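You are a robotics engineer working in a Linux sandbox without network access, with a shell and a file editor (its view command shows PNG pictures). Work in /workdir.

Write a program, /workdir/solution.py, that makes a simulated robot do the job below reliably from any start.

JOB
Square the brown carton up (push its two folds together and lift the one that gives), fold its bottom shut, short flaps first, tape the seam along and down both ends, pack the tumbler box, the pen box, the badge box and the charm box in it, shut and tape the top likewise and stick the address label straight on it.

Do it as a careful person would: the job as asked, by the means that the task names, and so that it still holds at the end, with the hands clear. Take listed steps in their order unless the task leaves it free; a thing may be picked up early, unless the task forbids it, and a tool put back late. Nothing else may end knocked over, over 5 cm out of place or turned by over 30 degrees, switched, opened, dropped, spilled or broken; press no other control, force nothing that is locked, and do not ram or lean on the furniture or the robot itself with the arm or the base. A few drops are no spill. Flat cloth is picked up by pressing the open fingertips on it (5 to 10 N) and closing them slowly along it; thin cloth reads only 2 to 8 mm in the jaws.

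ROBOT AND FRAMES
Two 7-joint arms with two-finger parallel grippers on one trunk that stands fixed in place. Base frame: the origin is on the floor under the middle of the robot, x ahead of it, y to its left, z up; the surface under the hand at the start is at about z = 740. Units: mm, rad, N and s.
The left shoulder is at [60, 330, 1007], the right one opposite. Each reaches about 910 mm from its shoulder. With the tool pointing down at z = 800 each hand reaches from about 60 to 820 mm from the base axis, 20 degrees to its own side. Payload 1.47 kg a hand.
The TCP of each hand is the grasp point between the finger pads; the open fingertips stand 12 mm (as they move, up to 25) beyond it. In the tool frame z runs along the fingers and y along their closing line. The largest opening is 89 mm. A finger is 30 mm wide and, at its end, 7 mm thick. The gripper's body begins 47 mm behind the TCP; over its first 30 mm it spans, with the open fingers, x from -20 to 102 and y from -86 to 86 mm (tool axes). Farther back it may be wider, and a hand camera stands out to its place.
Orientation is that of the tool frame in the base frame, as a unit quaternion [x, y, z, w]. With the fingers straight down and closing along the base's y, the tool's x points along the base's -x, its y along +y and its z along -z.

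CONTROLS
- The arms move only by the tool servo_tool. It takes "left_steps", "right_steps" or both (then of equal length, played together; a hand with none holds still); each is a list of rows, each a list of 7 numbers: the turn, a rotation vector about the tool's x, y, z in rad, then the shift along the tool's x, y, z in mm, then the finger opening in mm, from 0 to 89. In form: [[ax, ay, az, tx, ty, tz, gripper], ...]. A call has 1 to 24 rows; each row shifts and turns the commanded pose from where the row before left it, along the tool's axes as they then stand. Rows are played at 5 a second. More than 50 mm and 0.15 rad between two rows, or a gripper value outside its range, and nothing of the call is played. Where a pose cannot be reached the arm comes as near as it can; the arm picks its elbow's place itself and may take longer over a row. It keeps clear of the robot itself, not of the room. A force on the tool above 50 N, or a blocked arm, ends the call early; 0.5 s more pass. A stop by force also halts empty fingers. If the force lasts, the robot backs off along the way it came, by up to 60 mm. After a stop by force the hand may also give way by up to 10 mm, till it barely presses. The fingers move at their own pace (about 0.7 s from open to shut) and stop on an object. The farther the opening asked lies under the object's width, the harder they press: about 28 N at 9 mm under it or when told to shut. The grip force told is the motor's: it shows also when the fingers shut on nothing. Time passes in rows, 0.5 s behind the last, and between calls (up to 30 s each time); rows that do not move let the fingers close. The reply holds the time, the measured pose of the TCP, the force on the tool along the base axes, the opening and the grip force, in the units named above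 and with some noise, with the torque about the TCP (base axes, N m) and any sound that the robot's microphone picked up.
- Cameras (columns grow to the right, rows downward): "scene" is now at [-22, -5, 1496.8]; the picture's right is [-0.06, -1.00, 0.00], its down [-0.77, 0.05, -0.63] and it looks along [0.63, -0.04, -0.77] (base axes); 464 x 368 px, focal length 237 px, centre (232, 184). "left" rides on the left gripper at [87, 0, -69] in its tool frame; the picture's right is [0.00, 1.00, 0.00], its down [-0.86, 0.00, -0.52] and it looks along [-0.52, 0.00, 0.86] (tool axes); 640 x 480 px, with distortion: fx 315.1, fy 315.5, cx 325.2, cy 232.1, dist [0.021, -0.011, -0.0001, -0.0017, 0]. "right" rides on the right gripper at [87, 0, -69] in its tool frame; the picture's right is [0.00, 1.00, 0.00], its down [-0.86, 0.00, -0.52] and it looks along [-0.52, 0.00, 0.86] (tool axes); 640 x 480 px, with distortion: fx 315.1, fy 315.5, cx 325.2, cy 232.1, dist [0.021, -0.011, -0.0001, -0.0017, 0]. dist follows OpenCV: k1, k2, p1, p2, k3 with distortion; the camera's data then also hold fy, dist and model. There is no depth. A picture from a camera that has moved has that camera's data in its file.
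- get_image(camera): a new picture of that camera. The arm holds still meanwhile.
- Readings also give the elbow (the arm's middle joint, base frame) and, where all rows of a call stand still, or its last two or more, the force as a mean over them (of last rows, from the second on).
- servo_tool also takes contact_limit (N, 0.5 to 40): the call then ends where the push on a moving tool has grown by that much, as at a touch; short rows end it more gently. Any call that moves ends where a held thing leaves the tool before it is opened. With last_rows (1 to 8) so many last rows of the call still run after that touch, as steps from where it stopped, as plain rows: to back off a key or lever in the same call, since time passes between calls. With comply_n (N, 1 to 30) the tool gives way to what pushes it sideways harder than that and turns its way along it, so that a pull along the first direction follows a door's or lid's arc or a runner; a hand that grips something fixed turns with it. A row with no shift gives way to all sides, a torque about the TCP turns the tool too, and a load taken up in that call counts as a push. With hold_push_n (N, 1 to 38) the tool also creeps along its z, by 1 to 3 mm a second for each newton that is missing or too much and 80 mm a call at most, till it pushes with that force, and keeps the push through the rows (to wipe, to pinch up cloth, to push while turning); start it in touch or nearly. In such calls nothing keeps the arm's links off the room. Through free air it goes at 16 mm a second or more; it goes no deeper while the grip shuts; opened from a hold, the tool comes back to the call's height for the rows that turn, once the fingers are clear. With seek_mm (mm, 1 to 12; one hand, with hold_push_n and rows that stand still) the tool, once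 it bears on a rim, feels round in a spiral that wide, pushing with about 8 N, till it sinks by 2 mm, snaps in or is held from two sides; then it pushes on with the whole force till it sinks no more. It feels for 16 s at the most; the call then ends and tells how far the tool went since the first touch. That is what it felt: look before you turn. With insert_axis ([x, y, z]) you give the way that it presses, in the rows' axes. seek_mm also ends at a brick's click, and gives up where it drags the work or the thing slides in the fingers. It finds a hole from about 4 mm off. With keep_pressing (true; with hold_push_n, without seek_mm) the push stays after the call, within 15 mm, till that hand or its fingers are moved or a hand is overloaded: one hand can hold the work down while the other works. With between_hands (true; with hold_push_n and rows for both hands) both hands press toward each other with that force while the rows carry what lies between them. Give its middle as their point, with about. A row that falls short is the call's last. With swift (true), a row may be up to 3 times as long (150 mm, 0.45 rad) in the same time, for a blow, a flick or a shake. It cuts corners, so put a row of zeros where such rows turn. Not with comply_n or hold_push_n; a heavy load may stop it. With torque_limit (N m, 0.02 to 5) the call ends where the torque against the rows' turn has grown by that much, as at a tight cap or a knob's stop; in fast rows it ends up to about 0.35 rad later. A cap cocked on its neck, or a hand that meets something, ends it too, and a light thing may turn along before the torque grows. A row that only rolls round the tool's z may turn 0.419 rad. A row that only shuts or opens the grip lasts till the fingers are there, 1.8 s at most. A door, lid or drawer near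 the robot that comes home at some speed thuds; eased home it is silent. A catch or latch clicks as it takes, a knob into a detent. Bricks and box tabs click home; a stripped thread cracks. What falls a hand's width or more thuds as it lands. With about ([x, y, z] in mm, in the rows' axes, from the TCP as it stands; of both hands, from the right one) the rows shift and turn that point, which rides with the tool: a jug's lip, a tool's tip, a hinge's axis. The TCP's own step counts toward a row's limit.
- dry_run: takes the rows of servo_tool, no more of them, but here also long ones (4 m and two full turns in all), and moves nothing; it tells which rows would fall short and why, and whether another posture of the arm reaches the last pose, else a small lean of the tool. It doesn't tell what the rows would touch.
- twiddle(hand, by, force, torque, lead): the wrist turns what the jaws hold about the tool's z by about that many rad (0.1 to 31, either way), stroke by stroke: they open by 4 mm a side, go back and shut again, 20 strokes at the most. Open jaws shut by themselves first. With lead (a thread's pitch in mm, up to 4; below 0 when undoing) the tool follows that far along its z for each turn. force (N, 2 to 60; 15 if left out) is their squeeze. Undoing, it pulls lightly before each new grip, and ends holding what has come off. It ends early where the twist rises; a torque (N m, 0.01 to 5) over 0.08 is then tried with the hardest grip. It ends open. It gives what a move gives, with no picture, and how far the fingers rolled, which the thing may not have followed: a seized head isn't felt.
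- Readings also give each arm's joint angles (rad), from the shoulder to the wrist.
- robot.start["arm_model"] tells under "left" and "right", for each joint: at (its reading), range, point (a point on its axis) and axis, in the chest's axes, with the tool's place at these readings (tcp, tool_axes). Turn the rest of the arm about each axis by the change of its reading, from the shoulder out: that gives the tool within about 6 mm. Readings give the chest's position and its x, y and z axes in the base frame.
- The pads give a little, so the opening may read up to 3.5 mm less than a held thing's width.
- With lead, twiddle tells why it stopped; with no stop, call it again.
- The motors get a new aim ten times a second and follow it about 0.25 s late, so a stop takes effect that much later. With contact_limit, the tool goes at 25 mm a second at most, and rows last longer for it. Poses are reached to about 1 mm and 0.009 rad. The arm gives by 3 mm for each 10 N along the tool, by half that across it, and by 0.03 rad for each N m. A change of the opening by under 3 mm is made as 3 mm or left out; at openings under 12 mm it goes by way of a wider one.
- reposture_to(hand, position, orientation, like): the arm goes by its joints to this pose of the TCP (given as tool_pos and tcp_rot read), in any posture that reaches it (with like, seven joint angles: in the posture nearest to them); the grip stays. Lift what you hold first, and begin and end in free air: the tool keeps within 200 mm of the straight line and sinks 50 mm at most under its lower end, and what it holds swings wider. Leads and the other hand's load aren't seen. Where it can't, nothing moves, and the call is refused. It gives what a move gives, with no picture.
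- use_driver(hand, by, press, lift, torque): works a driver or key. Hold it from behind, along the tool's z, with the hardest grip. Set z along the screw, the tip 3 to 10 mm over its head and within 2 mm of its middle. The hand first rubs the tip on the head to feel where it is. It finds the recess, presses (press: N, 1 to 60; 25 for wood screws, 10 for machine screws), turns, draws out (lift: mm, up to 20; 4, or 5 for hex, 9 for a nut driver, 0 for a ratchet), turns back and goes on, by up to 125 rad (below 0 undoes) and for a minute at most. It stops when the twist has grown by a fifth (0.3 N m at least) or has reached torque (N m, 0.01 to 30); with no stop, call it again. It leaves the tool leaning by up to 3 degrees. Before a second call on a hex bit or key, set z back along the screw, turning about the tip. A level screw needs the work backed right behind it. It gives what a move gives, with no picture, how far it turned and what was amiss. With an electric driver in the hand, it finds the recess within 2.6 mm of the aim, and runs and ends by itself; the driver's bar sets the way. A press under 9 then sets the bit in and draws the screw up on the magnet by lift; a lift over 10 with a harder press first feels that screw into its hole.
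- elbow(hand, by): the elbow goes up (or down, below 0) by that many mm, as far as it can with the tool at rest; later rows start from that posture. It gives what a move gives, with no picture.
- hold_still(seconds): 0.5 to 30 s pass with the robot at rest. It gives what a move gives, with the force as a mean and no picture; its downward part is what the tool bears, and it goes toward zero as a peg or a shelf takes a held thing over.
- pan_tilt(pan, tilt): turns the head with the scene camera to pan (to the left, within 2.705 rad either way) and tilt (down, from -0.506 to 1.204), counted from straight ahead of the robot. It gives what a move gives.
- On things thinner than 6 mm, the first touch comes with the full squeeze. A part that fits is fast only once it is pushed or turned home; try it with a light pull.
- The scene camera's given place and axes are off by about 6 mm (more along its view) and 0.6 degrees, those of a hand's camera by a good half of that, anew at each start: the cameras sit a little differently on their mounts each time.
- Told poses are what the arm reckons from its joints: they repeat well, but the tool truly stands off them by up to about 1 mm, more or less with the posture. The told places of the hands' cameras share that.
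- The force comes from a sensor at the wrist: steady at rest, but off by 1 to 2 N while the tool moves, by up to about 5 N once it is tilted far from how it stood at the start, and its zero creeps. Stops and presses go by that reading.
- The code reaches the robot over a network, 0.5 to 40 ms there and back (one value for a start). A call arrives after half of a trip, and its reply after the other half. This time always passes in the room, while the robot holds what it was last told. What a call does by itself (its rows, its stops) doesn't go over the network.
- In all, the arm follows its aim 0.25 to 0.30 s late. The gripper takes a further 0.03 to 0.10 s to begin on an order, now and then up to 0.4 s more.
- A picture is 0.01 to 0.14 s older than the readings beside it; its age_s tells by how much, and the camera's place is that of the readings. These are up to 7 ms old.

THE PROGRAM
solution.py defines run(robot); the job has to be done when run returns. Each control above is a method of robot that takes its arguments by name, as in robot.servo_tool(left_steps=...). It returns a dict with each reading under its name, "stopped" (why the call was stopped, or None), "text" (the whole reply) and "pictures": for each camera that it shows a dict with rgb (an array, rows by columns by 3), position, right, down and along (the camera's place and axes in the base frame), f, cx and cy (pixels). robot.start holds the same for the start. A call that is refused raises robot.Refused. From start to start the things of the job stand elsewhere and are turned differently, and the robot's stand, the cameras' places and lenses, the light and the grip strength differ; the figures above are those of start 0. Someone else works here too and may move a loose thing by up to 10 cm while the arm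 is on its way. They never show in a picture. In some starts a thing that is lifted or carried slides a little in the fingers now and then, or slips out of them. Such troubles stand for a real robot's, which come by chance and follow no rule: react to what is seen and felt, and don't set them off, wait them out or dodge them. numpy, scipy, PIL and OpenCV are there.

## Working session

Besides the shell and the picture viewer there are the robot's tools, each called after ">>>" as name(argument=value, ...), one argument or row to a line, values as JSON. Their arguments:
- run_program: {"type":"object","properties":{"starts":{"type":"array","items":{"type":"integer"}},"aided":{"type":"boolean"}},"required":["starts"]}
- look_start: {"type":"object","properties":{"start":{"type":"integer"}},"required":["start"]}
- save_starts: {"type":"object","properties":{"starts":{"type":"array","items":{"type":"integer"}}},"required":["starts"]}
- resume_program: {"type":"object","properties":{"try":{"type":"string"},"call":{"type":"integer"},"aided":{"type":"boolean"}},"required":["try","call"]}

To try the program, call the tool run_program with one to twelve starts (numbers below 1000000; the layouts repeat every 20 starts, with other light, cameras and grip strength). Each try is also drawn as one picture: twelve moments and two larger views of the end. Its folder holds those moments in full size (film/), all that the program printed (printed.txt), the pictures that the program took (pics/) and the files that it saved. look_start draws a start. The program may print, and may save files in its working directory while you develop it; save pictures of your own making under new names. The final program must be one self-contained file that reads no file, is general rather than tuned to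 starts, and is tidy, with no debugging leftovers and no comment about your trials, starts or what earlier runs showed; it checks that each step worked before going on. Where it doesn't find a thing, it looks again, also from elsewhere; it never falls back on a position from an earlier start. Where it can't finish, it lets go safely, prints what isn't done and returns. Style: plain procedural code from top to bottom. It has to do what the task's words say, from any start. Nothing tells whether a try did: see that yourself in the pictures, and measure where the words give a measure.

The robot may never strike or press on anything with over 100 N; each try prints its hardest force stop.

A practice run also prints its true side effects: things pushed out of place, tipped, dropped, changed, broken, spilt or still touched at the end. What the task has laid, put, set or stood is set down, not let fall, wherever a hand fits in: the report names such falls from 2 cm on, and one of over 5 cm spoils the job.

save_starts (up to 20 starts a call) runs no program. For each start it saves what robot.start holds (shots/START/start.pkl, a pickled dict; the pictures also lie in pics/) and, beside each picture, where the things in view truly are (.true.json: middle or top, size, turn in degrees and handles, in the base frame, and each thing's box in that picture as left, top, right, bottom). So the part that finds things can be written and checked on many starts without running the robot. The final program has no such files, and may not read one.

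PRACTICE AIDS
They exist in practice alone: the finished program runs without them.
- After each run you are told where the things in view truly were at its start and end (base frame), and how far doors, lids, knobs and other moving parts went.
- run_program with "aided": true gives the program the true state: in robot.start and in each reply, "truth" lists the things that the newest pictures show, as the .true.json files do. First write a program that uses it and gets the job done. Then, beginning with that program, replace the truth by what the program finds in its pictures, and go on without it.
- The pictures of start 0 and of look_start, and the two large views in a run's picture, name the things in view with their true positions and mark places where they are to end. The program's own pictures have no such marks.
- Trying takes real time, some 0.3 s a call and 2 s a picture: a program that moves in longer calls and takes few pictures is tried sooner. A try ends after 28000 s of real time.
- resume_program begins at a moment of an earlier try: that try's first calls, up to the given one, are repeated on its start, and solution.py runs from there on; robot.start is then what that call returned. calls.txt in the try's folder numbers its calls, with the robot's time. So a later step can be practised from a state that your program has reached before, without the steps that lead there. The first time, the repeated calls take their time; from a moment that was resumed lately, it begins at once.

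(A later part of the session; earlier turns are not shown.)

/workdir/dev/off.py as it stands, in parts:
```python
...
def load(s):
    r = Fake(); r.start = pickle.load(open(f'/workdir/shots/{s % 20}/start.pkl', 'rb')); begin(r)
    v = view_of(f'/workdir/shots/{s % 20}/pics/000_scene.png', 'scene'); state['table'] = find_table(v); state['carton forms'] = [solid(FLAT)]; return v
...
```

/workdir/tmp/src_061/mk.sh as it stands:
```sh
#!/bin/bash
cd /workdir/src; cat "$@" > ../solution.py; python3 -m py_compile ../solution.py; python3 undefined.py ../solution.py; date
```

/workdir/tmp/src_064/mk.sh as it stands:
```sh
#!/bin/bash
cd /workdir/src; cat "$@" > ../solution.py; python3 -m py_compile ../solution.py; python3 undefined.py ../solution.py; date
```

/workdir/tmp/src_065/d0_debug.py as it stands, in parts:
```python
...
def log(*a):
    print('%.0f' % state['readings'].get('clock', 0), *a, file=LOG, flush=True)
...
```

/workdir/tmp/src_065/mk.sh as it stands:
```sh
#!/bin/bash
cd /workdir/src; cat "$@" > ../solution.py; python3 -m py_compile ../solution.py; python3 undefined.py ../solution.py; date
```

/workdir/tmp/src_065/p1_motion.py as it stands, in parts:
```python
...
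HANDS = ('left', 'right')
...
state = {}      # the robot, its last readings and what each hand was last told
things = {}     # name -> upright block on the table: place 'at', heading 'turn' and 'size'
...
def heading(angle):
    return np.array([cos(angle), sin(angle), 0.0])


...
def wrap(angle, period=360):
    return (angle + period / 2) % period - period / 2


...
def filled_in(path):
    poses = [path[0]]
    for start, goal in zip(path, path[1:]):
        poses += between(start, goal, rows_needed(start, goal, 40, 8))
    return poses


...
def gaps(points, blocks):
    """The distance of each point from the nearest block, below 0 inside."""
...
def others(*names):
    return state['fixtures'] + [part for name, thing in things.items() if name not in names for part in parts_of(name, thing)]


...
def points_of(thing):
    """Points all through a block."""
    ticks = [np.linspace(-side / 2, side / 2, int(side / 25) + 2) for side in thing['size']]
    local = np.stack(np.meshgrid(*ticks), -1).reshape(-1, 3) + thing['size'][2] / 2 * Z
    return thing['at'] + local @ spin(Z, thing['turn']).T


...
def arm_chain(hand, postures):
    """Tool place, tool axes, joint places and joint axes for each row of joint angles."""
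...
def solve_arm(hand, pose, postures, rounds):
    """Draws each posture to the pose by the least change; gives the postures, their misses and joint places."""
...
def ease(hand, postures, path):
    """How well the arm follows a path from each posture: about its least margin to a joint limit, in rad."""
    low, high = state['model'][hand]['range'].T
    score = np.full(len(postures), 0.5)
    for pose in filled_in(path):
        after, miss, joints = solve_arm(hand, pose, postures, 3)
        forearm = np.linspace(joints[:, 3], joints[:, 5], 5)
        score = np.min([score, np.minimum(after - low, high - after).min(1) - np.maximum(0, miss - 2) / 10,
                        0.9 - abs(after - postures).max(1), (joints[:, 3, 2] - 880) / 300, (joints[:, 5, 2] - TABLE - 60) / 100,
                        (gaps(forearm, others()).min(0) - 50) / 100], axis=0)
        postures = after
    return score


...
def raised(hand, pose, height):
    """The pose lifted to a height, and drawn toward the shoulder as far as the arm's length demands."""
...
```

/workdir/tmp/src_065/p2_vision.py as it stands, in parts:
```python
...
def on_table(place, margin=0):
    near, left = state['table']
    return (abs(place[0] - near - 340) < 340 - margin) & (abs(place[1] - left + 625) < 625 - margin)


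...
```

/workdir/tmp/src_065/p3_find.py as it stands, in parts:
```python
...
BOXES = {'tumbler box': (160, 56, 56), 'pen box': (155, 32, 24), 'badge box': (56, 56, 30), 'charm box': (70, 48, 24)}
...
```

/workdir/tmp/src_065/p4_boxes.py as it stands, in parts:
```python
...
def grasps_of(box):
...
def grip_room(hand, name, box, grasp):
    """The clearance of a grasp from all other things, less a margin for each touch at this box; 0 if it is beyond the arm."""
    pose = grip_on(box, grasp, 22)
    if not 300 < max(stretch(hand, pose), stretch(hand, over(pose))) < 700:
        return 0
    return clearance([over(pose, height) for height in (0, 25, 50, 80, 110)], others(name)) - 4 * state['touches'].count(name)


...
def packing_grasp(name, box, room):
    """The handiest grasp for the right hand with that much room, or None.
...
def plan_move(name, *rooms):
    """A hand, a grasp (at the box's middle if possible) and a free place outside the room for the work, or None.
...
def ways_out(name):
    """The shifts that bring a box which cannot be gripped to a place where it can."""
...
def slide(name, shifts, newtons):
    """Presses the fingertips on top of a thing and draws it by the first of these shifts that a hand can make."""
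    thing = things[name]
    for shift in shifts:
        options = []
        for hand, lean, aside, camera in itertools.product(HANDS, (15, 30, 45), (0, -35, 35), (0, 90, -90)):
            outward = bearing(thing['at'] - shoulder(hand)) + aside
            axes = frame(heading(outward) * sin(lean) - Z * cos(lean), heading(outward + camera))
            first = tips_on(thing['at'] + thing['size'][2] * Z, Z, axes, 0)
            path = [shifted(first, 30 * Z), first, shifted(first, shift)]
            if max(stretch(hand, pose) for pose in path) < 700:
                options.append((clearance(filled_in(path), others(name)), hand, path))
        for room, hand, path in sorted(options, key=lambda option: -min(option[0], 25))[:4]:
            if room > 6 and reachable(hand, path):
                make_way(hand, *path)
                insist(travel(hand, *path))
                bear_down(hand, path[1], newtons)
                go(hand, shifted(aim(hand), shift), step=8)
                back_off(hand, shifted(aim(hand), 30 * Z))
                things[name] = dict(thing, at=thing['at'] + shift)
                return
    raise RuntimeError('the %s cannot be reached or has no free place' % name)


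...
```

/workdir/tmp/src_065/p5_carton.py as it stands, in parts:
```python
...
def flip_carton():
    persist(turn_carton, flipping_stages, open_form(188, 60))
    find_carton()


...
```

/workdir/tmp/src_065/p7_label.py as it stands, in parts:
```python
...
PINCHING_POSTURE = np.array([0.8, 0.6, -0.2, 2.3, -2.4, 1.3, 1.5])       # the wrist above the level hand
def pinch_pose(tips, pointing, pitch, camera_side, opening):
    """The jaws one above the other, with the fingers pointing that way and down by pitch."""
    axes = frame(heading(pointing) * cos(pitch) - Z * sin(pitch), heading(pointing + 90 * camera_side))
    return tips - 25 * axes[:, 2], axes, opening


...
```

```bash
cd /workdir/src; python3 - <<'E'
def sub(f,a,b):
    s=open(f).read(); assert s.count(a)==1,(f,a,s.count(a)); open(f,'w').write(s.replace(a,b))
sub('p4_boxes.py',"itertools.product(HANDS, (15, 30, 45), (0, -35, 35), (0, 90, -90))","itertools.product(HANDS, (15, 30, 45, 0), (0, -35, 35, -70, 70), (0, 90, -90))")
E
cd ../dev; ls ../runs/06[15]_start*/at*flip_carton.pkl | wc -l; cat > w3.py <<'E'
exec(open('off.py').read())
import copy
def restore(path, s):
    load(s); d,t,f=pickle.load(open(path,'rb')); r=state['robot']; state.update(d); state['robot']=r; state['fixtures']=f; things.clear(); things.update(t)
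    state['work room'] = points_of(dict(things['carton'], size=things['carton']['size'] + 20))
class Done(Exception): pass
def make_way(*a): raise Done()
D={}
for p in sorted(glob.glob('/workdir/runs/06[15]_start*/at*flip_carton.pkl')): D[int(p.split('start')[1].split('/')[0])%20]=p
rng=np.random.default_rng(int(sys.argv[1]))
for s in sorted(D)[int(sys.argv[1])::2]:
    restore(D[s],s); base=copy.deepcopy(things); t0=time.time(); res=[]
    for i,name in enumerate(BOXES):
        for k in range(8):
            things.clear(); things.update(copy.deepcopy(base))
            for o in list(BOXES)[:i]: things.pop(o)
            box=things[name]; box['at']=box['at']+rng.uniform(50,100)*heading(45*k+rng.uniform(0,45))
            if gaps(points_of(box),others(name)).min()<5 or not on_table(box['at'],50): continue
            if max(grip_room(h,name,box,g) for h in HANDS for g in grasps_of(box) if g[2]==0)>12: res.append('.'); continue
            if packing_grasp(name,box,7): res.append('g'); continue
            if plan_move(name,0): res.append('m'); continue
            try: slide(name,ways_out(name),7)
            except Done: res.append('s')
            except RuntimeError: res.append('[%s %s %.0f gap %.0f ways %d]'%(name[:3],box['at'][:2].round(),box['turn'],gaps(points_of(box),others(name)).min(),len(list(ways_out(name)))))
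    print(s,state['table'],''.join(res),'%.0f'%(time.time()-t0),flush=True)
E
export OMP_NUM_THREADS=1; (timeout 550 python3 w3.py 0 > ../tmp/a0.txt 2>&1 & timeout 550 python3 w3.py 1 > ../tmp/a1.txt 2>&1; wait); cat ../tmp/a0.txt ../tmp/a1.txt | sed 's/np.float64//g'
```

```text
24
0 ((248.0), (372.0)) ......m......m[bad [663. -46.] 21 gap 9 ways 0][bad [ 660. -130.] 21 gap 12 ways 0].....m 12
3 ((356.0), (328.0)) ....mm............s.. 6
6 ((404.0), (460.0)) ...........sm... 3
9 ((264.0), (332.0)) .......ss........s[cha [843.   1.] -15 gap 26 ways 16] 11
12 ((252.0), (324.0)) .......mm............. 4
14 ((400.0), (380.0)) ...............s.... 2
16 ((351.2), (332.0)) ....m............. 2
18 ((404.0), (424.0)) ...mm................ 4
1 ((340.0), (376.0)) ....mm.............. 4
5 ((204.0), (488.0)) .................ss 4
7 ((332.0), (384.0)) ................... 1
11 ((204.0), (380.0)) .........ms.......... 5
13 ((244.0), (312.0)) ...m................... 3
15 ((240.0), (420.0)) ................... 1
17 ((292.0), (328.0)) ..........ss...... 4
19 ((384.0), (380.0)) s...s................ 3
```

```bash
cd /workdir/runs; awk '$1>=965 && $1<=1015' 065_start172/log.txt | cut -c1-200; grep -c . 065_start172/calls.txt; ls 065_start172/film
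```

```text
970 SWING left [-2.6  0.1  3.1  2.5  0.2 -0.1 -0.2] [ 0.8 -0.1 -0.3  2.5 -3.   0.9  1.5] True
989 change_posture<change_posture l [541 112 847] F[ 1.6  2.4 -0.2] w24.1  STOP stopped in row 12 (left hand): the arm was blocked; the commanded pose is now the measured one
989 POSTURE left [ 0.8 -0.1 -0.3  2.5 -3.   0.9  1.5] [ 2.5 -1.6 -2.1  2.4 -0.5 -1.4 -2.8] stopped in row 12 (left hand): the arm was blocked; the commanded pose is now the measured one
990 back_off<take_label l [514 126 847] F[ 1.6  2.3 -0.3] w24.1  
991 change_posture<change_posture l [ 513  124 1010] F[ 1.5  2.6 -0.3] w24.1  
995 change_posture<change_posture l [553  88 974] F[ 1.2  1.4 -0.4] w88.9  
995 POSTURE left [ 2.4 -1.6 -2.2  2.5 -0.6 -1.5 -2.9] [ 2.4 -0.1 -1.7  2.3  1.5 -0.2 -1.4] 
995 SPOT v40 label block [664.9  31.8] 154.6 form 0 clear true [667.0, 34.0, 785.0] -115.0
998 take_posture<take_label l [ 554   89 1019] F[ 1.4  1.7 -0.7] w88.9  
1004 SWING left [ 2.4  0.3 -1.9  2.3  1.3  0.2 -1. ] [ 0.8 -0.1 -0.4  2.5 -3.1  0.9  1.5] True
560
00_0s.png
01_35s.png
02_81s.png
03_143s.png
04_201s.png
05_298s.png
06_410s.png
07_572s.png
08_751s.png
09_924s.png
10_1026s.png
11_1122s.png
```

```bash
cd /workdir/runs; awk '$1>=955 && $1<=1060' 065_start172/log.txt | grep -v "bear_down\|back_off<rub" | cut -c1-200 | sed -n '1,6p;16,34p'; awk '$2>=968 && $2<=1030' 065_start172/calls.txt | tr '\n' ';'; echo; grep -h "SWING left" 065_*/log.txt | awk -F'[][]' '$4 ~ /-[23]\.[0-9]* +[01]\./ {print}' | tail -14;  grep -h -A3 "== take_label" 065_*/log.txt | grep -c POSTURE
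```

```text
956 travel<look l [446  25 884] F[-0.4  3.5 -0.3] w88.9  
956 == tape_share
956    -> tape_share 1.0
956    -> is_taped True
956 == centre_carton 845.5
957 == stick_label
995 change_posture<change_posture l [553  88 974] F[ 1.2  1.4 -0.4] w88.9  
995 POSTURE left [ 2.4 -1.6 -2.2  2.5 -0.6 -1.5 -2.9] [ 2.4 -0.1 -1.7  2.3  1.5 -0.2 -1.4] 
995 SPOT v40 label block [664.9  31.8] 154.6 form 0 clear true [667.0, 34.0, 785.0] -115.0
998 take_posture<take_label l [ 554   89 1019] F[ 1.4  1.7 -0.7] w88.9  
1004 SWING left [ 2.4  0.3 -1.9  2.3  1.3  0.2 -1. ] [ 0.8 -0.1 -0.4  2.5 -3.1  0.9  1.5] True
1019 change_posture<change_posture l [560  80 830] F[ 1.8  2.6 -0.4] w23.4  
1019 POSTURE left [ 0.8 -0.1 -0.4  2.5 -3.1  0.9  1.5] [-0.3  0.7  0.7  2.5  3.   1.4  1.2] 
1022 take_label<stick_label l [605  60 831] F[1.8 2.7 0.2] w23.4  
1023 set_jaws<take_label l [605  60 831] F[1.1 3.  1.8] w0.3  
1026 take_label<stick_label l [605  60 880] F[1.8 2.6 0. ] w0.3  
1026 TRUTH label {'name': 'address label', 'centre': [665.0, 36.0, 867.0], 'size': [76.0, 114.0, 0.0], 'yaw': -115.0, 'tilt': 17, 'foot_top_z': [854.0, 880.0]}
1026 TRUTH label {'name': 'label block', 'centre': [667.0, 34.0, 785.0], 'size': [120.0, 80.0, 90.0], 'yaw': -115.0, 'tilt': 0, 'foot_top_z': [740.0, 830.0]}
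1026 TRUTH label {'name': 'address label', 'centre': [665.0, 36.0, 867.0], 'size': [76.0, 114.0, 0.0], 'yaw': -115.0, 'tilt': 17, 'foot_top_z': [854.0, 880.0]}
1026 TRUTH label {'name': 'label block', 'centre': [667.0, 34.0, 785.0], 'size': [120.0, 80.0, 90.0], 'yaw': -115.0, 'tilt': 0, 'foot_top_z': [740.0, 830.0]}
1026 == lay_label -1
1028 travel<park r [ 330 -580 1021] F[-1.   0.4 -0.6] w88.9  
1031 change_posture<change_posture l [604  60 999] F[ 1.8  2.4 -0.6] w0.3  
1040 change_posture<change_posture l [ 511 -160  961] F[ 0.4  2.1 -1. ] w0.3  
1040 POSTURE left [-0.3  0.6  0.8  2.4  3.   1.2  1.2] [ 0.   0.5  0.8  2.1  0.1 -0.1 -2. ] 
458 969.8 s reposture_to;459 974.0 s reposture_to;460 976.4 s reposture_to;461 978.1 s reposture_to;462 979.4 s reposture_to;463 982.2 s reposture_to;464 983.9 s reposture_to;465 985.6 s reposture_to;466 988.6 s servo_tool;467 989.6 s servo_tool;468 991.2 s servo_tool;469 994.1 s reposture_to;470 995.3 s servo_tool;471 995.3 s get_image;472 998.4 s servo_tool;473 1004.0 s reposture_to;474 1008.2 s reposture_to;475 1010.6 s reposture_to;476 1012.3 s reposture_to;477 1013.5 s reposture_to;478 1015.6 s reposture_to;479 1019.1 s servo_tool;480 1019.1 s dry_run;481 1021.7 s servo_tool;482 1022.8 s servo_tool;483 1025.6 s servo_tool;484 1025.6 s get_image;485 1025.6 s get_image;486 1028.2 s servo_tool;
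970 SWING left [-2.6  0.1  3.1  2.5  0.2 -0.1 -0.2] [ 0.8 -0.1 -0.3  2.5 -3.   0.9  1.5] True
1004 SWING left [ 2.4  0.3 -1.9  2.3  1.3  0.2 -1. ] [ 0.8 -0.1 -0.4  2.5 -3.1  0.9  1.5] True
970 SWING left [-2.3  0.   2.9  2.3  1.6 -0.2 -1.5] [-2.3 -0.1  3.1  2.4 -2.2  1.1  1. ] True
1030 SWING left [ 0.6  0.2 -0.3  2.1  0.3  0.  -0.3] [ 0.8  0.3 -0.3  2.  -2.4  0.9  1.1] True
1070 SWING left [ 0.6 -0.3 -0.3  2.6 -0.6 -0.   0.5] [ 0.9 -0.1 -0.2  2.6 -2.4  1.1  1.1] True
1065 SWING left [-1.1  1.2  1.8  2.2 -1.8  1.   1. ] [ 0.9  0.1 -0.2  2.4 -2.5  1.   1.2] True
1095 SWING left [ 0.4  0.3 -0.1  1.9  0.2  0.1 -0.2] [ 0.7  0.4 -0.3  1.9 -2.6  0.7  1.3] True
1012 SWING left [ 0.6 -0.3 -0.3  2.6 -0.6 -0.   0.5] [ 0.9 -0.1 -0.1  2.5 -2.2  1.1  1. ] True
1036 SWING left [ 0.3 -0.   0.   2.3  0.  -0.  -0. ] [ 0.7  0.1 -0.1  2.3 -2.5  0.9  1.2] True
1080 SWING left [ 0.9  0.4 -0.   1.6 -0.9  1.1  1.7] [ 0.8  0.1 -0.3  2.4 -2.9  0.8  1.4] True
1024 SWING left [-1.  -0.3  1.3  2.3  1.2  0.1 -0.9] [ 0.5 -0.1 -0.2  2.5 -2.8  0.9  1.4] True
1033 SWING left [-1.2  0.9  1.8  2.2 -1.7  0.8  1.1] [ 0.7 -0.  -0.2  2.4 -2.9  0.9  1.4] True
4
```

```bash
cd /workdir/runs; grep -H "POSTURE.*blocked" 0[3-6]*/log.txt | cut -c1-150; grep -H "STOP.*blocked" 0[3-6]*/log.txt | cut -c1-130; python3 - <<'E'
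import pickle,re,glob,numpy as np
s=pickle.load(open('/workdir/shots/0/start.pkl','rb')); print(np.array(s['arm_model']['left']['range']).T)
q=[]
for f in glob.glob('/workdir/runs/06[15]*/log.txt'):
    for l in open(f):
        if 'POSTURE' in l:
            a=re.findall(r'\[([^]]*)\]',l); v=np.array(a[1].split(),float); q.append(v)
q=np.array(q); print(len(q)); print(np.sort(q[:,5])[:25]); print(np.sort(q[:,1])[:25])
E
```

```text
065_start172/log.txt:989 POSTURE left [ 0.8 -0.1 -0.3  2.5 -3.   0.9  1.5] [ 2.5 -1.6 -2.1  2.4 -0.5 -1.4 -2.8] stopped in row 12 (left hand): the arm
038_start12/log.txt:421 back_off<lift_gun r [ 377  -15 1083] F[-0.1  1.8 -2.7] w21.8 g28  STOP stopped in row 3 (left hand): the a
046_start103/log.txt:1064 travel<take_label l [592  53 854] F[0.1 0.2 0.4] w23.7  STOP stopped in row 13 (left hand): the arm was 
046_start106/log.txt:963 back_off<lift_gun r [ 353   60 1006] F[-0.5 -1.3 -2.3] w22.1 g28 : snap STOP stopped in row 5 (left hand)
055_start106/log.txt:176 run<<module> r [ 713 -589 1023] F[-1.3  0.  -4.1] w22.1 g28  STOP stopped in row 12 (right hand): the arm
055_start106/log.txt:178 run<<module> r [ 713 -589 1037] F[-1.2 -0.2  0. ] w55.8  STOP stopped in row 2 (right hand): the arm was 
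065_start172/log.txt:989 change_posture<change_posture l [541 112 847] F[ 1.6  2.4 -0.2] w24.1  STOP stopped in row 12 (left hand)
[[-3.05433 -2.02458 -3.05433 -0.05236 -3.05433 -1.65806 -3.05433]
 [ 3.05433  2.05949  3.05433  3.15905  3.05433  3.10669  3.05433]]
321
[-1.4 -1.2 -1.2 -1.2 -1.2 -1.2 -1.2 -1.2 -1.2 -1.2 -1.2 -1.2 -1.2 -1.2
 -1.2 -1.2 -1.2 -1.1 -1.1 -1.1 -1.  -0.9 -0.8 -0.8 -0.8]
[-1.6 -1.5 -1.5 -1.5 -1.5 -1.4 -1.4 -1.4 -1.4 -1.4 -1.4 -1.4 -1.4 -1.4
 -1.4 -1.4 -1.3 -1.3 -1.3 -1.3 -1.3 -1.3 -1.3 -1.3 -1.3]
```

```bash
cd /workdir/dev; cat > w4.py <<'E'
exec(open('off.py').read())
def restore(path, s):
    load(s); d,t,f=pickle.load(open(path,'rb')); r=state['robot']; state.update(d); state['robot']=r; state['fixtures']=f; things.clear(); things.update(t)
for q in ([2.5,-1.6,-2.1,2.4,-0.5,-1.4,-2.8],[-0.3,0.7,0.7,2.5,3.0,1.4,1.2]):
    load(12); p,a,j,_=arm_chain('left',np.array([q])); print(p[0], j[0].round().tolist())
D={}
for p in sorted(glob.glob('/workdir/runs/06[15]_start*/at*_tape_seam.pkl')): D[int(p.split('start')[1].split('/')[0])%20]=p
for s in sorted(D):
    restore(D[s],s); stand=things['label block']; pointing=wrap(stand['turn'],180); end=stand['at']+90*Z-42*heading(pointing)
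    path=[pinch_pose(end-back*heading(pointing),pointing,0,-1,24) for back in (50,0)]
    top=raised('left',path[0],1020); out=[]
    for P in (PINCHING_POSTURE,[-0.3,0.7,0.7,2.4,2.9,1.4,1.2],[1.2,0.6,-0.5,2.3,-2.0,1.3,1.5], [1.6,0.6,-1.0,2.3,-2.0,1.3,1.5]):
        q=solve_arm('left',top,np.array([P]),30)[0]; e=ease('left',q,[top]+path)[0]
        for pose in filled_in([top]+path): q,_,j=solve_arm('left',pose,q,4)
        out.append('%5.2f j5 %4.1f'%(e,q[0,4]))
    print(s,stand['at'][:2].round(),'%4.0f'%pointing,out)
E
python3 w4.py
```

```text
[559.7 103.9 861. ] [[60.0, 330.0, 1007.0], [60.0, 330.0, 1007.0], [295.0, 505.0, 999.0], [321.0, 469.0, 972.0], [307.0, 147.0, 832.0], [307.0, 147.0, 832.0], [425.0, 169.0, 859.0]]
[547.3  69.  821.3] [[60.0, 330.0, 1007.0], [60.0, 330.0, 1007.0], [240.0, 386.0, 1231.0], [280.0, 363.0, 1205.0], [340.0, 201.0, 899.0], [340.0, 201.0, 899.0], [412.0, 133.0, 827.0]]
0 [647.  77.]    0 [' 0.50 j5 -2.4', '-26.11 j5  3.0', ' 0.50 j5 -2.3', ' 0.49 j5 -2.2']
1 [733.  95.]   -3 [' 0.48 j5 -2.6', '-16.14 j5  2.9', ' 0.50 j5 -2.5', ' 0.50 j5 -2.4']
3 [702.  16.]  -18 [' 0.22 j5 -2.8', '-11.12 j5  3.0', ' 0.23 j5 -2.7', ' 0.23 j5 -2.7']
5 [571. 188.]   12 [' 0.36 j5 -2.1', '-15.88 j5  3.1', ' 0.34 j5 -2.0', '-0.60 j5 -1.9']
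6 [734. 222.]   -2 [' 0.20 j5 -2.8', '-10.95 j5  3.0', ' 0.20 j5 -2.7', '-3.94 j5 -3.1']
7 [749.  69.]    0 [' 0.50 j5 -2.4', '-0.19 j5  2.8', ' 0.50 j5 -2.4', ' 0.50 j5 -2.3']
9 [642.  33.]   -7 [' 0.50 j5 -2.5', '-28.68 j5  3.1', ' 0.50 j5 -2.4', ' 0.46 j5 -2.3']
11 [601.  75.]   -1 [' 0.50 j5 -2.3', '-14.30 j5  3.1', ' 0.50 j5 -2.2', ' 0.48 j5 -2.1']
12 [666.  31.]  -25 ['-0.98 j5 -3.0', '-3.80 j5  2.9', '-0.95 j5 -2.9', '-8.94 j5 -3.1']
13 [674.  46.]    1 [' 0.50 j5 -2.3', '-29.06 j5  3.0', ' 0.50 j5 -2.2', ' 0.50 j5 -2.1']
14 [800.  75.]    0 [' 0.50 j5 -2.5', '-0.38 j5  2.8', ' 0.50 j5 -2.4', ' 0.50 j5 -2.3']
15 [655. 122.]    1 [' 0.50 j5 -2.4', '-13.16 j5  3.1', ' 0.50 j5 -2.3', '-0.40 j5 -2.3']
16 [701.  60.]   -4 [' 0.50 j5 -2.5', '-22.28 j5  3.0', ' 0.50 j5 -2.4', ' 0.50 j5 -2.4']
17 [699.  23.]    1 [' 0.50 j5 -2.3', ' 0.00 j5  2.8', ' 0.50 j5 -2.2', ' 0.50 j5 -2.1']
18 [855. 116.]   -2 [' 0.39 j5 -2.7', '-3.55 j5  2.8', ' 0.43 j5 -2.6', ' 0.43 j5 -2.5']
19 [707.  63.]  -17 [' 0.12 j5 -2.9', '-8.07 j5  3.0', ' 0.12 j5 -2.8', ' 0.13 j5 -2.7']
```

```bash
cd /workdir/src; python3 - <<'E'
def sub(f,a,b):
    s=open(f).read(); assert s.count(a)==1,(f,a,s.count(a)); open(f,'w').write(s.replace(a,b))
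sub('p1_motion.py',"""    low, high = state['model'][hand]['range'].T
    score =""","""    low, high = state['model'][hand]['range'].T.copy()
    low[5] = -1.4       # a wrist bent back farther brings the hand close to the forearm
    score =""")
E
./mk.sh p[1-8]_*.py; cd ../dev; cat g11.py | head -30; python3 g11.py ../runs/065_start17[2-68] 2>&1 | tail -3; ./all.sh | grep -v "OK$"; grep -c "short" ../tmp/f0.txt ../tmp/f1.txt
```

```text
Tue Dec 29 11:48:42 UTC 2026
# rectified views of both carton ends after each taping
exec(open('off.py').read())
import re
rows=[]
for d in sys.argv[1:]:
    d='../runs/'+d; load(0); L=open(d+'/log.txt').read(); row=[]
    for m in re.finditer(r'== is_taped (\S+)\n(?:.*\n)*?.*SPOT v(\d+) carton \[\s*(\S+)\s+(\S+)\s*\] (\S+) form 0 clear.*\n(?:.*\n)*?.*-> is_taped (\w+)',L):
        if m[6]!='True': continue
        top=float(m[1]); things['carton']=block((float(m[3]),float(m[4])),120+wrap(float(m[5])-120,180),(1,1,1))
        for k,side in ((1,-1),(2,1)):
            p=d+'/v%02d.png'%(int(m[2])+k); c=shot(p); v=view_of(p,c['camera'])
            g=np.array([[in_carton(side*LENGTH/2,a,top-dd) for a in np.arange(-45,45,0.5)] for dd in np.arange(-10,115,0.5)])
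            im=cv2.cvtColor(cv2.merge([v['hue'],v['saturation'],v['value']]),cv2.COLOR_HSV2BGR)
            o=np.dstack([sample(v,im[...,i],g) for i in range(3)]); o=np.clip(o/np.percentile(o,95)*230,0,255).astype(np.uint8)
            for dd in range(0,101,10): o[(dd+10)*2,:(16 if dd%50==0 else 7)]=255
            row.append(o)
    rows.append(np.hstack(row+[np.zeros_like(row[0])]*(4-len(row))))
if len(rows)%2: rows.append(rows[0]*0)
cv2.imwrite('../tmp/m.png',np.vstack([np.hstack(rows[i:i+2]) for i in range(0,len(rows),2)]))
../tmp/f0.txt:2
../tmp/f1.txt:5
```

View /workdir/tmp/m.png

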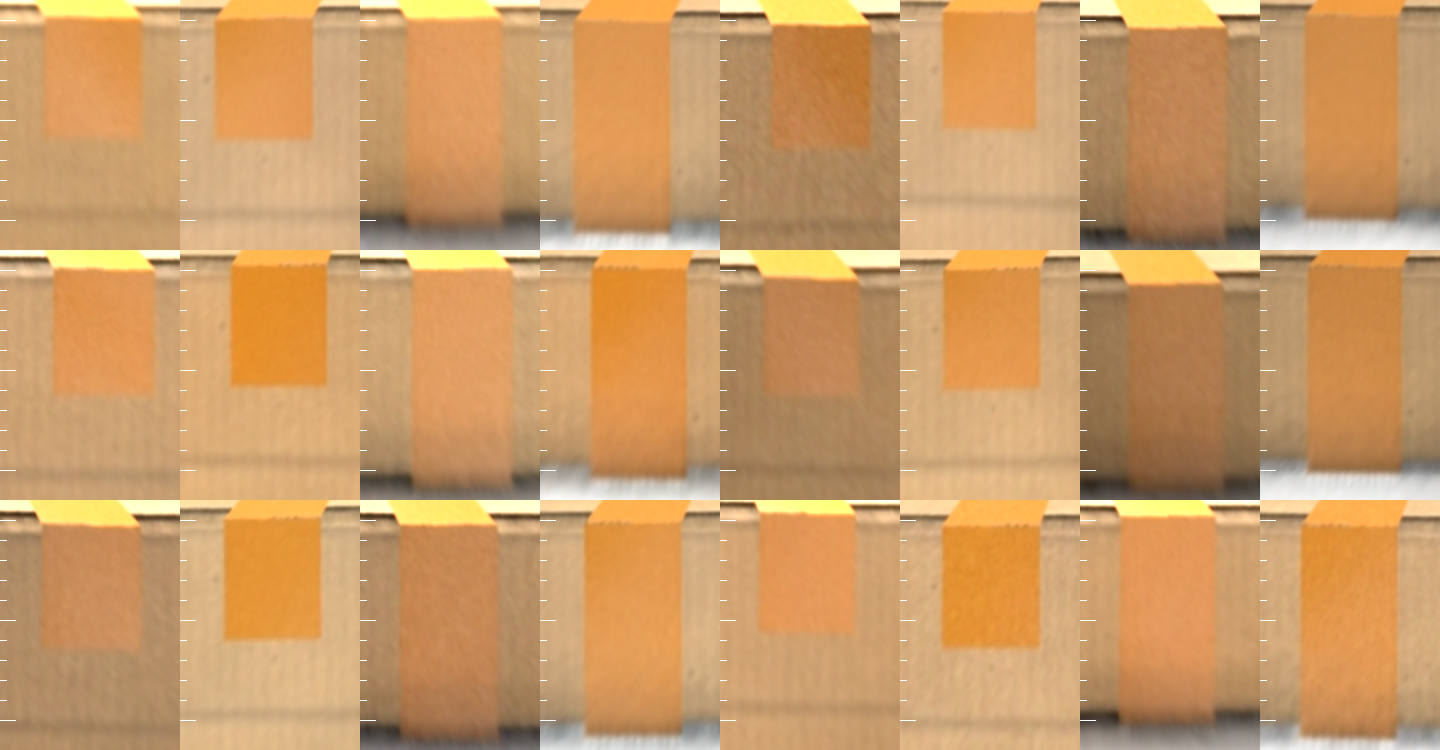

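```bash
cd /workdir/src; grep -n "low\[5\]" p1_motion.py; grep -c "OK$\|labelled" ../tmp/f0.txt ../tmp/f1.txt; grep -h "Stopped" ../tmp/f0.txt ../tmp/f1.txt; grep -c "development only" ../solution.py; ls ../runs | tail -3; python3 undefined.py ../solution.py x; awk 'length>140' ../solution.py | wc -l
```

```text
201:    low[5] = -1.4       # a wrist bent back farther brings the hand close to the forearm
../tmp/f0.txt:10
../tmp/f1.txt:10
0
065_start183
065_start186
065_start199
unused ['run']
0
```

```bash
cd /workdir/runs; ls 065_start172/v4[1-9].png; cat ../dev/mont.py; grep -h "LABEL" 065_*/log.txt | sed "s/np.float64//g; s/'shape.*'seen'/seen/" | cut -c1-230 | awk 'NR%2==0'
```

```text
065_start172/v41.png
065_start172/v42.png
import sys,cv2,numpy as np,os
# usage: mont.py out cols scale flip files...
out,cols,sc,flip=sys.argv[1],int(sys.argv[2]),float(sys.argv[3]),int(sys.argv[4])
ims=[]
for f in sys.argv[5:]:
    a=cv2.imread(f)
    if flip and a.shape[1]==640: a=a[::-1,::-1].copy()
    a=cv2.resize(a,(int(640*sc),int(480*sc)),interpolation=cv2.INTER_CUBIC if sc>1 else cv2.INTER_AREA)
    cv2.putText(a,os.path.basename(f)[:-4],(4,16),0,0.5,(0,255,255),1)
    ims.append(a)
while len(ims)%cols: ims.append(np.zeros_like(ims[0]))
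cv2.imwrite(out,np.vstack([np.hstack(ims[i:i+cols]) for i in range(0,len(ims),cols)]))
1116 LABEL v42 {'at': array([ 545.5, -207.5,  740. ]), 'turn': (118.28288187143264), seen: np.float32(0.9924941)} {'name': 'address label', 'centre': [544.0, -208.0, 845.0], 'size': [76.0, 114.0, 0.0], 'yaw': -151.0, 'tilt': 0, 'f
1071 LABEL v42 {'at': array([ 533.3, -209. ,  740. ]), 'turn': (119.03709205467085), seen: np.float32(0.9862374)} {'name': 'address label', 'centre': [535.0, -208.0, 845.0], 'size': [76.0, 114.0, 0.0], 'yaw': -150.0, 'tilt': 0, 'f
1132 LABEL v42 {'at': array([ 558. , -173.8,  740. ]), 'turn': (119.87471747766051), seen: np.float32(1.0)} {'name': 'address label', 'centre': [560.0, -173.0, 845.0], 'size': [76.0, 114.0, 0.0], 'yaw': -150.0, 'tilt': 0, 'foot_to
1169 LABEL v47 {'at': array([ 521. , -207.7,  740. ]), 'turn': (120.8996379218591), seen: np.float32(0.90425795)} {'name': 'address label', 'centre': [522.0, -207.0, 845.0], 'size': [76.0, 114.0, 0.0], 'yaw': -149.0, 'tilt': 0, 'f
1166 LABEL v47 {'at': array([ 537.1, -207.1,  740. ]), 'turn': (119.07817091224628), seen: np.float32(0.98364127)} {'name': 'address label', 'centre': [536.0, -208.0, 845.0], 'size': [76.0, 114.0, 0.0], 'yaw': -151.0, 'tilt': 0, '
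1193 LABEL v47 {'at': array([ 570.5, -157.4,  740. ]), 'turn': (120.73406496695681), seen: np.float32(0.98831224)} {'name': 'address label', 'centre': [570.0, -157.0, 845.0], 'size': [76.0, 114.0, 0.0], 'yaw': -149.0, 'tilt': 0, '
1112 LABEL v45 {'at': array([ 531.3, -213.5,  740. ]), 'turn': (118.3662971111841), seen: np.float32(0.89404136)} {'name': 'address label', 'centre': [531.0, -212.0, 845.0], 'size': [76.0, 114.0, 0.0], 'yaw': -151.0, 'tilt': 0, 'f
1131 LABEL v43 {'at': array([ 530. , -190.1,  740. ]), 'turn': (118.40244205215875), seen: np.float32(0.99618983)} {'name': 'address label', 'centre': [530.0, -190.0, 845.0], 'size': [76.0, 114.0, 0.0], 'yaw': -151.0, 'tilt': 0, '
1180 LABEL v50 {'at': array([ 530.3, -211.2,  740. ]), 'turn': (120.20948618710358), seen: np.float32(0.9735167)} {'name': 'address label', 'centre': [531.0, -211.0, 845.0], 'size': [76.0, 114.0, 0.0], 'yaw': -150.0, 'tilt': 0, 'f
1123 LABEL v45 {'at': array([ 557.8, -160.4,  740. ]), 'turn': (120.12732847195272), seen: np.float32(0.95412695)} {'name': 'address label', 'centre': [559.0, -159.0, 845.0], 'size': [76.0, 114.0, 0.0], 'yaw': -150.0, 'tilt': 0, '
1136 LABEL v43 {'at': array([ 550.9, -206.7,  740. ]), 'turn': (121.16705427423392), seen: np.float32(1.0)} {'name': 'address label', 'centre': [550.0, -206.0, 845.0], 'size': [76.0, 114.0, 0.0], 'yaw': -149.0, 'tilt': 0, 'foot_to
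```

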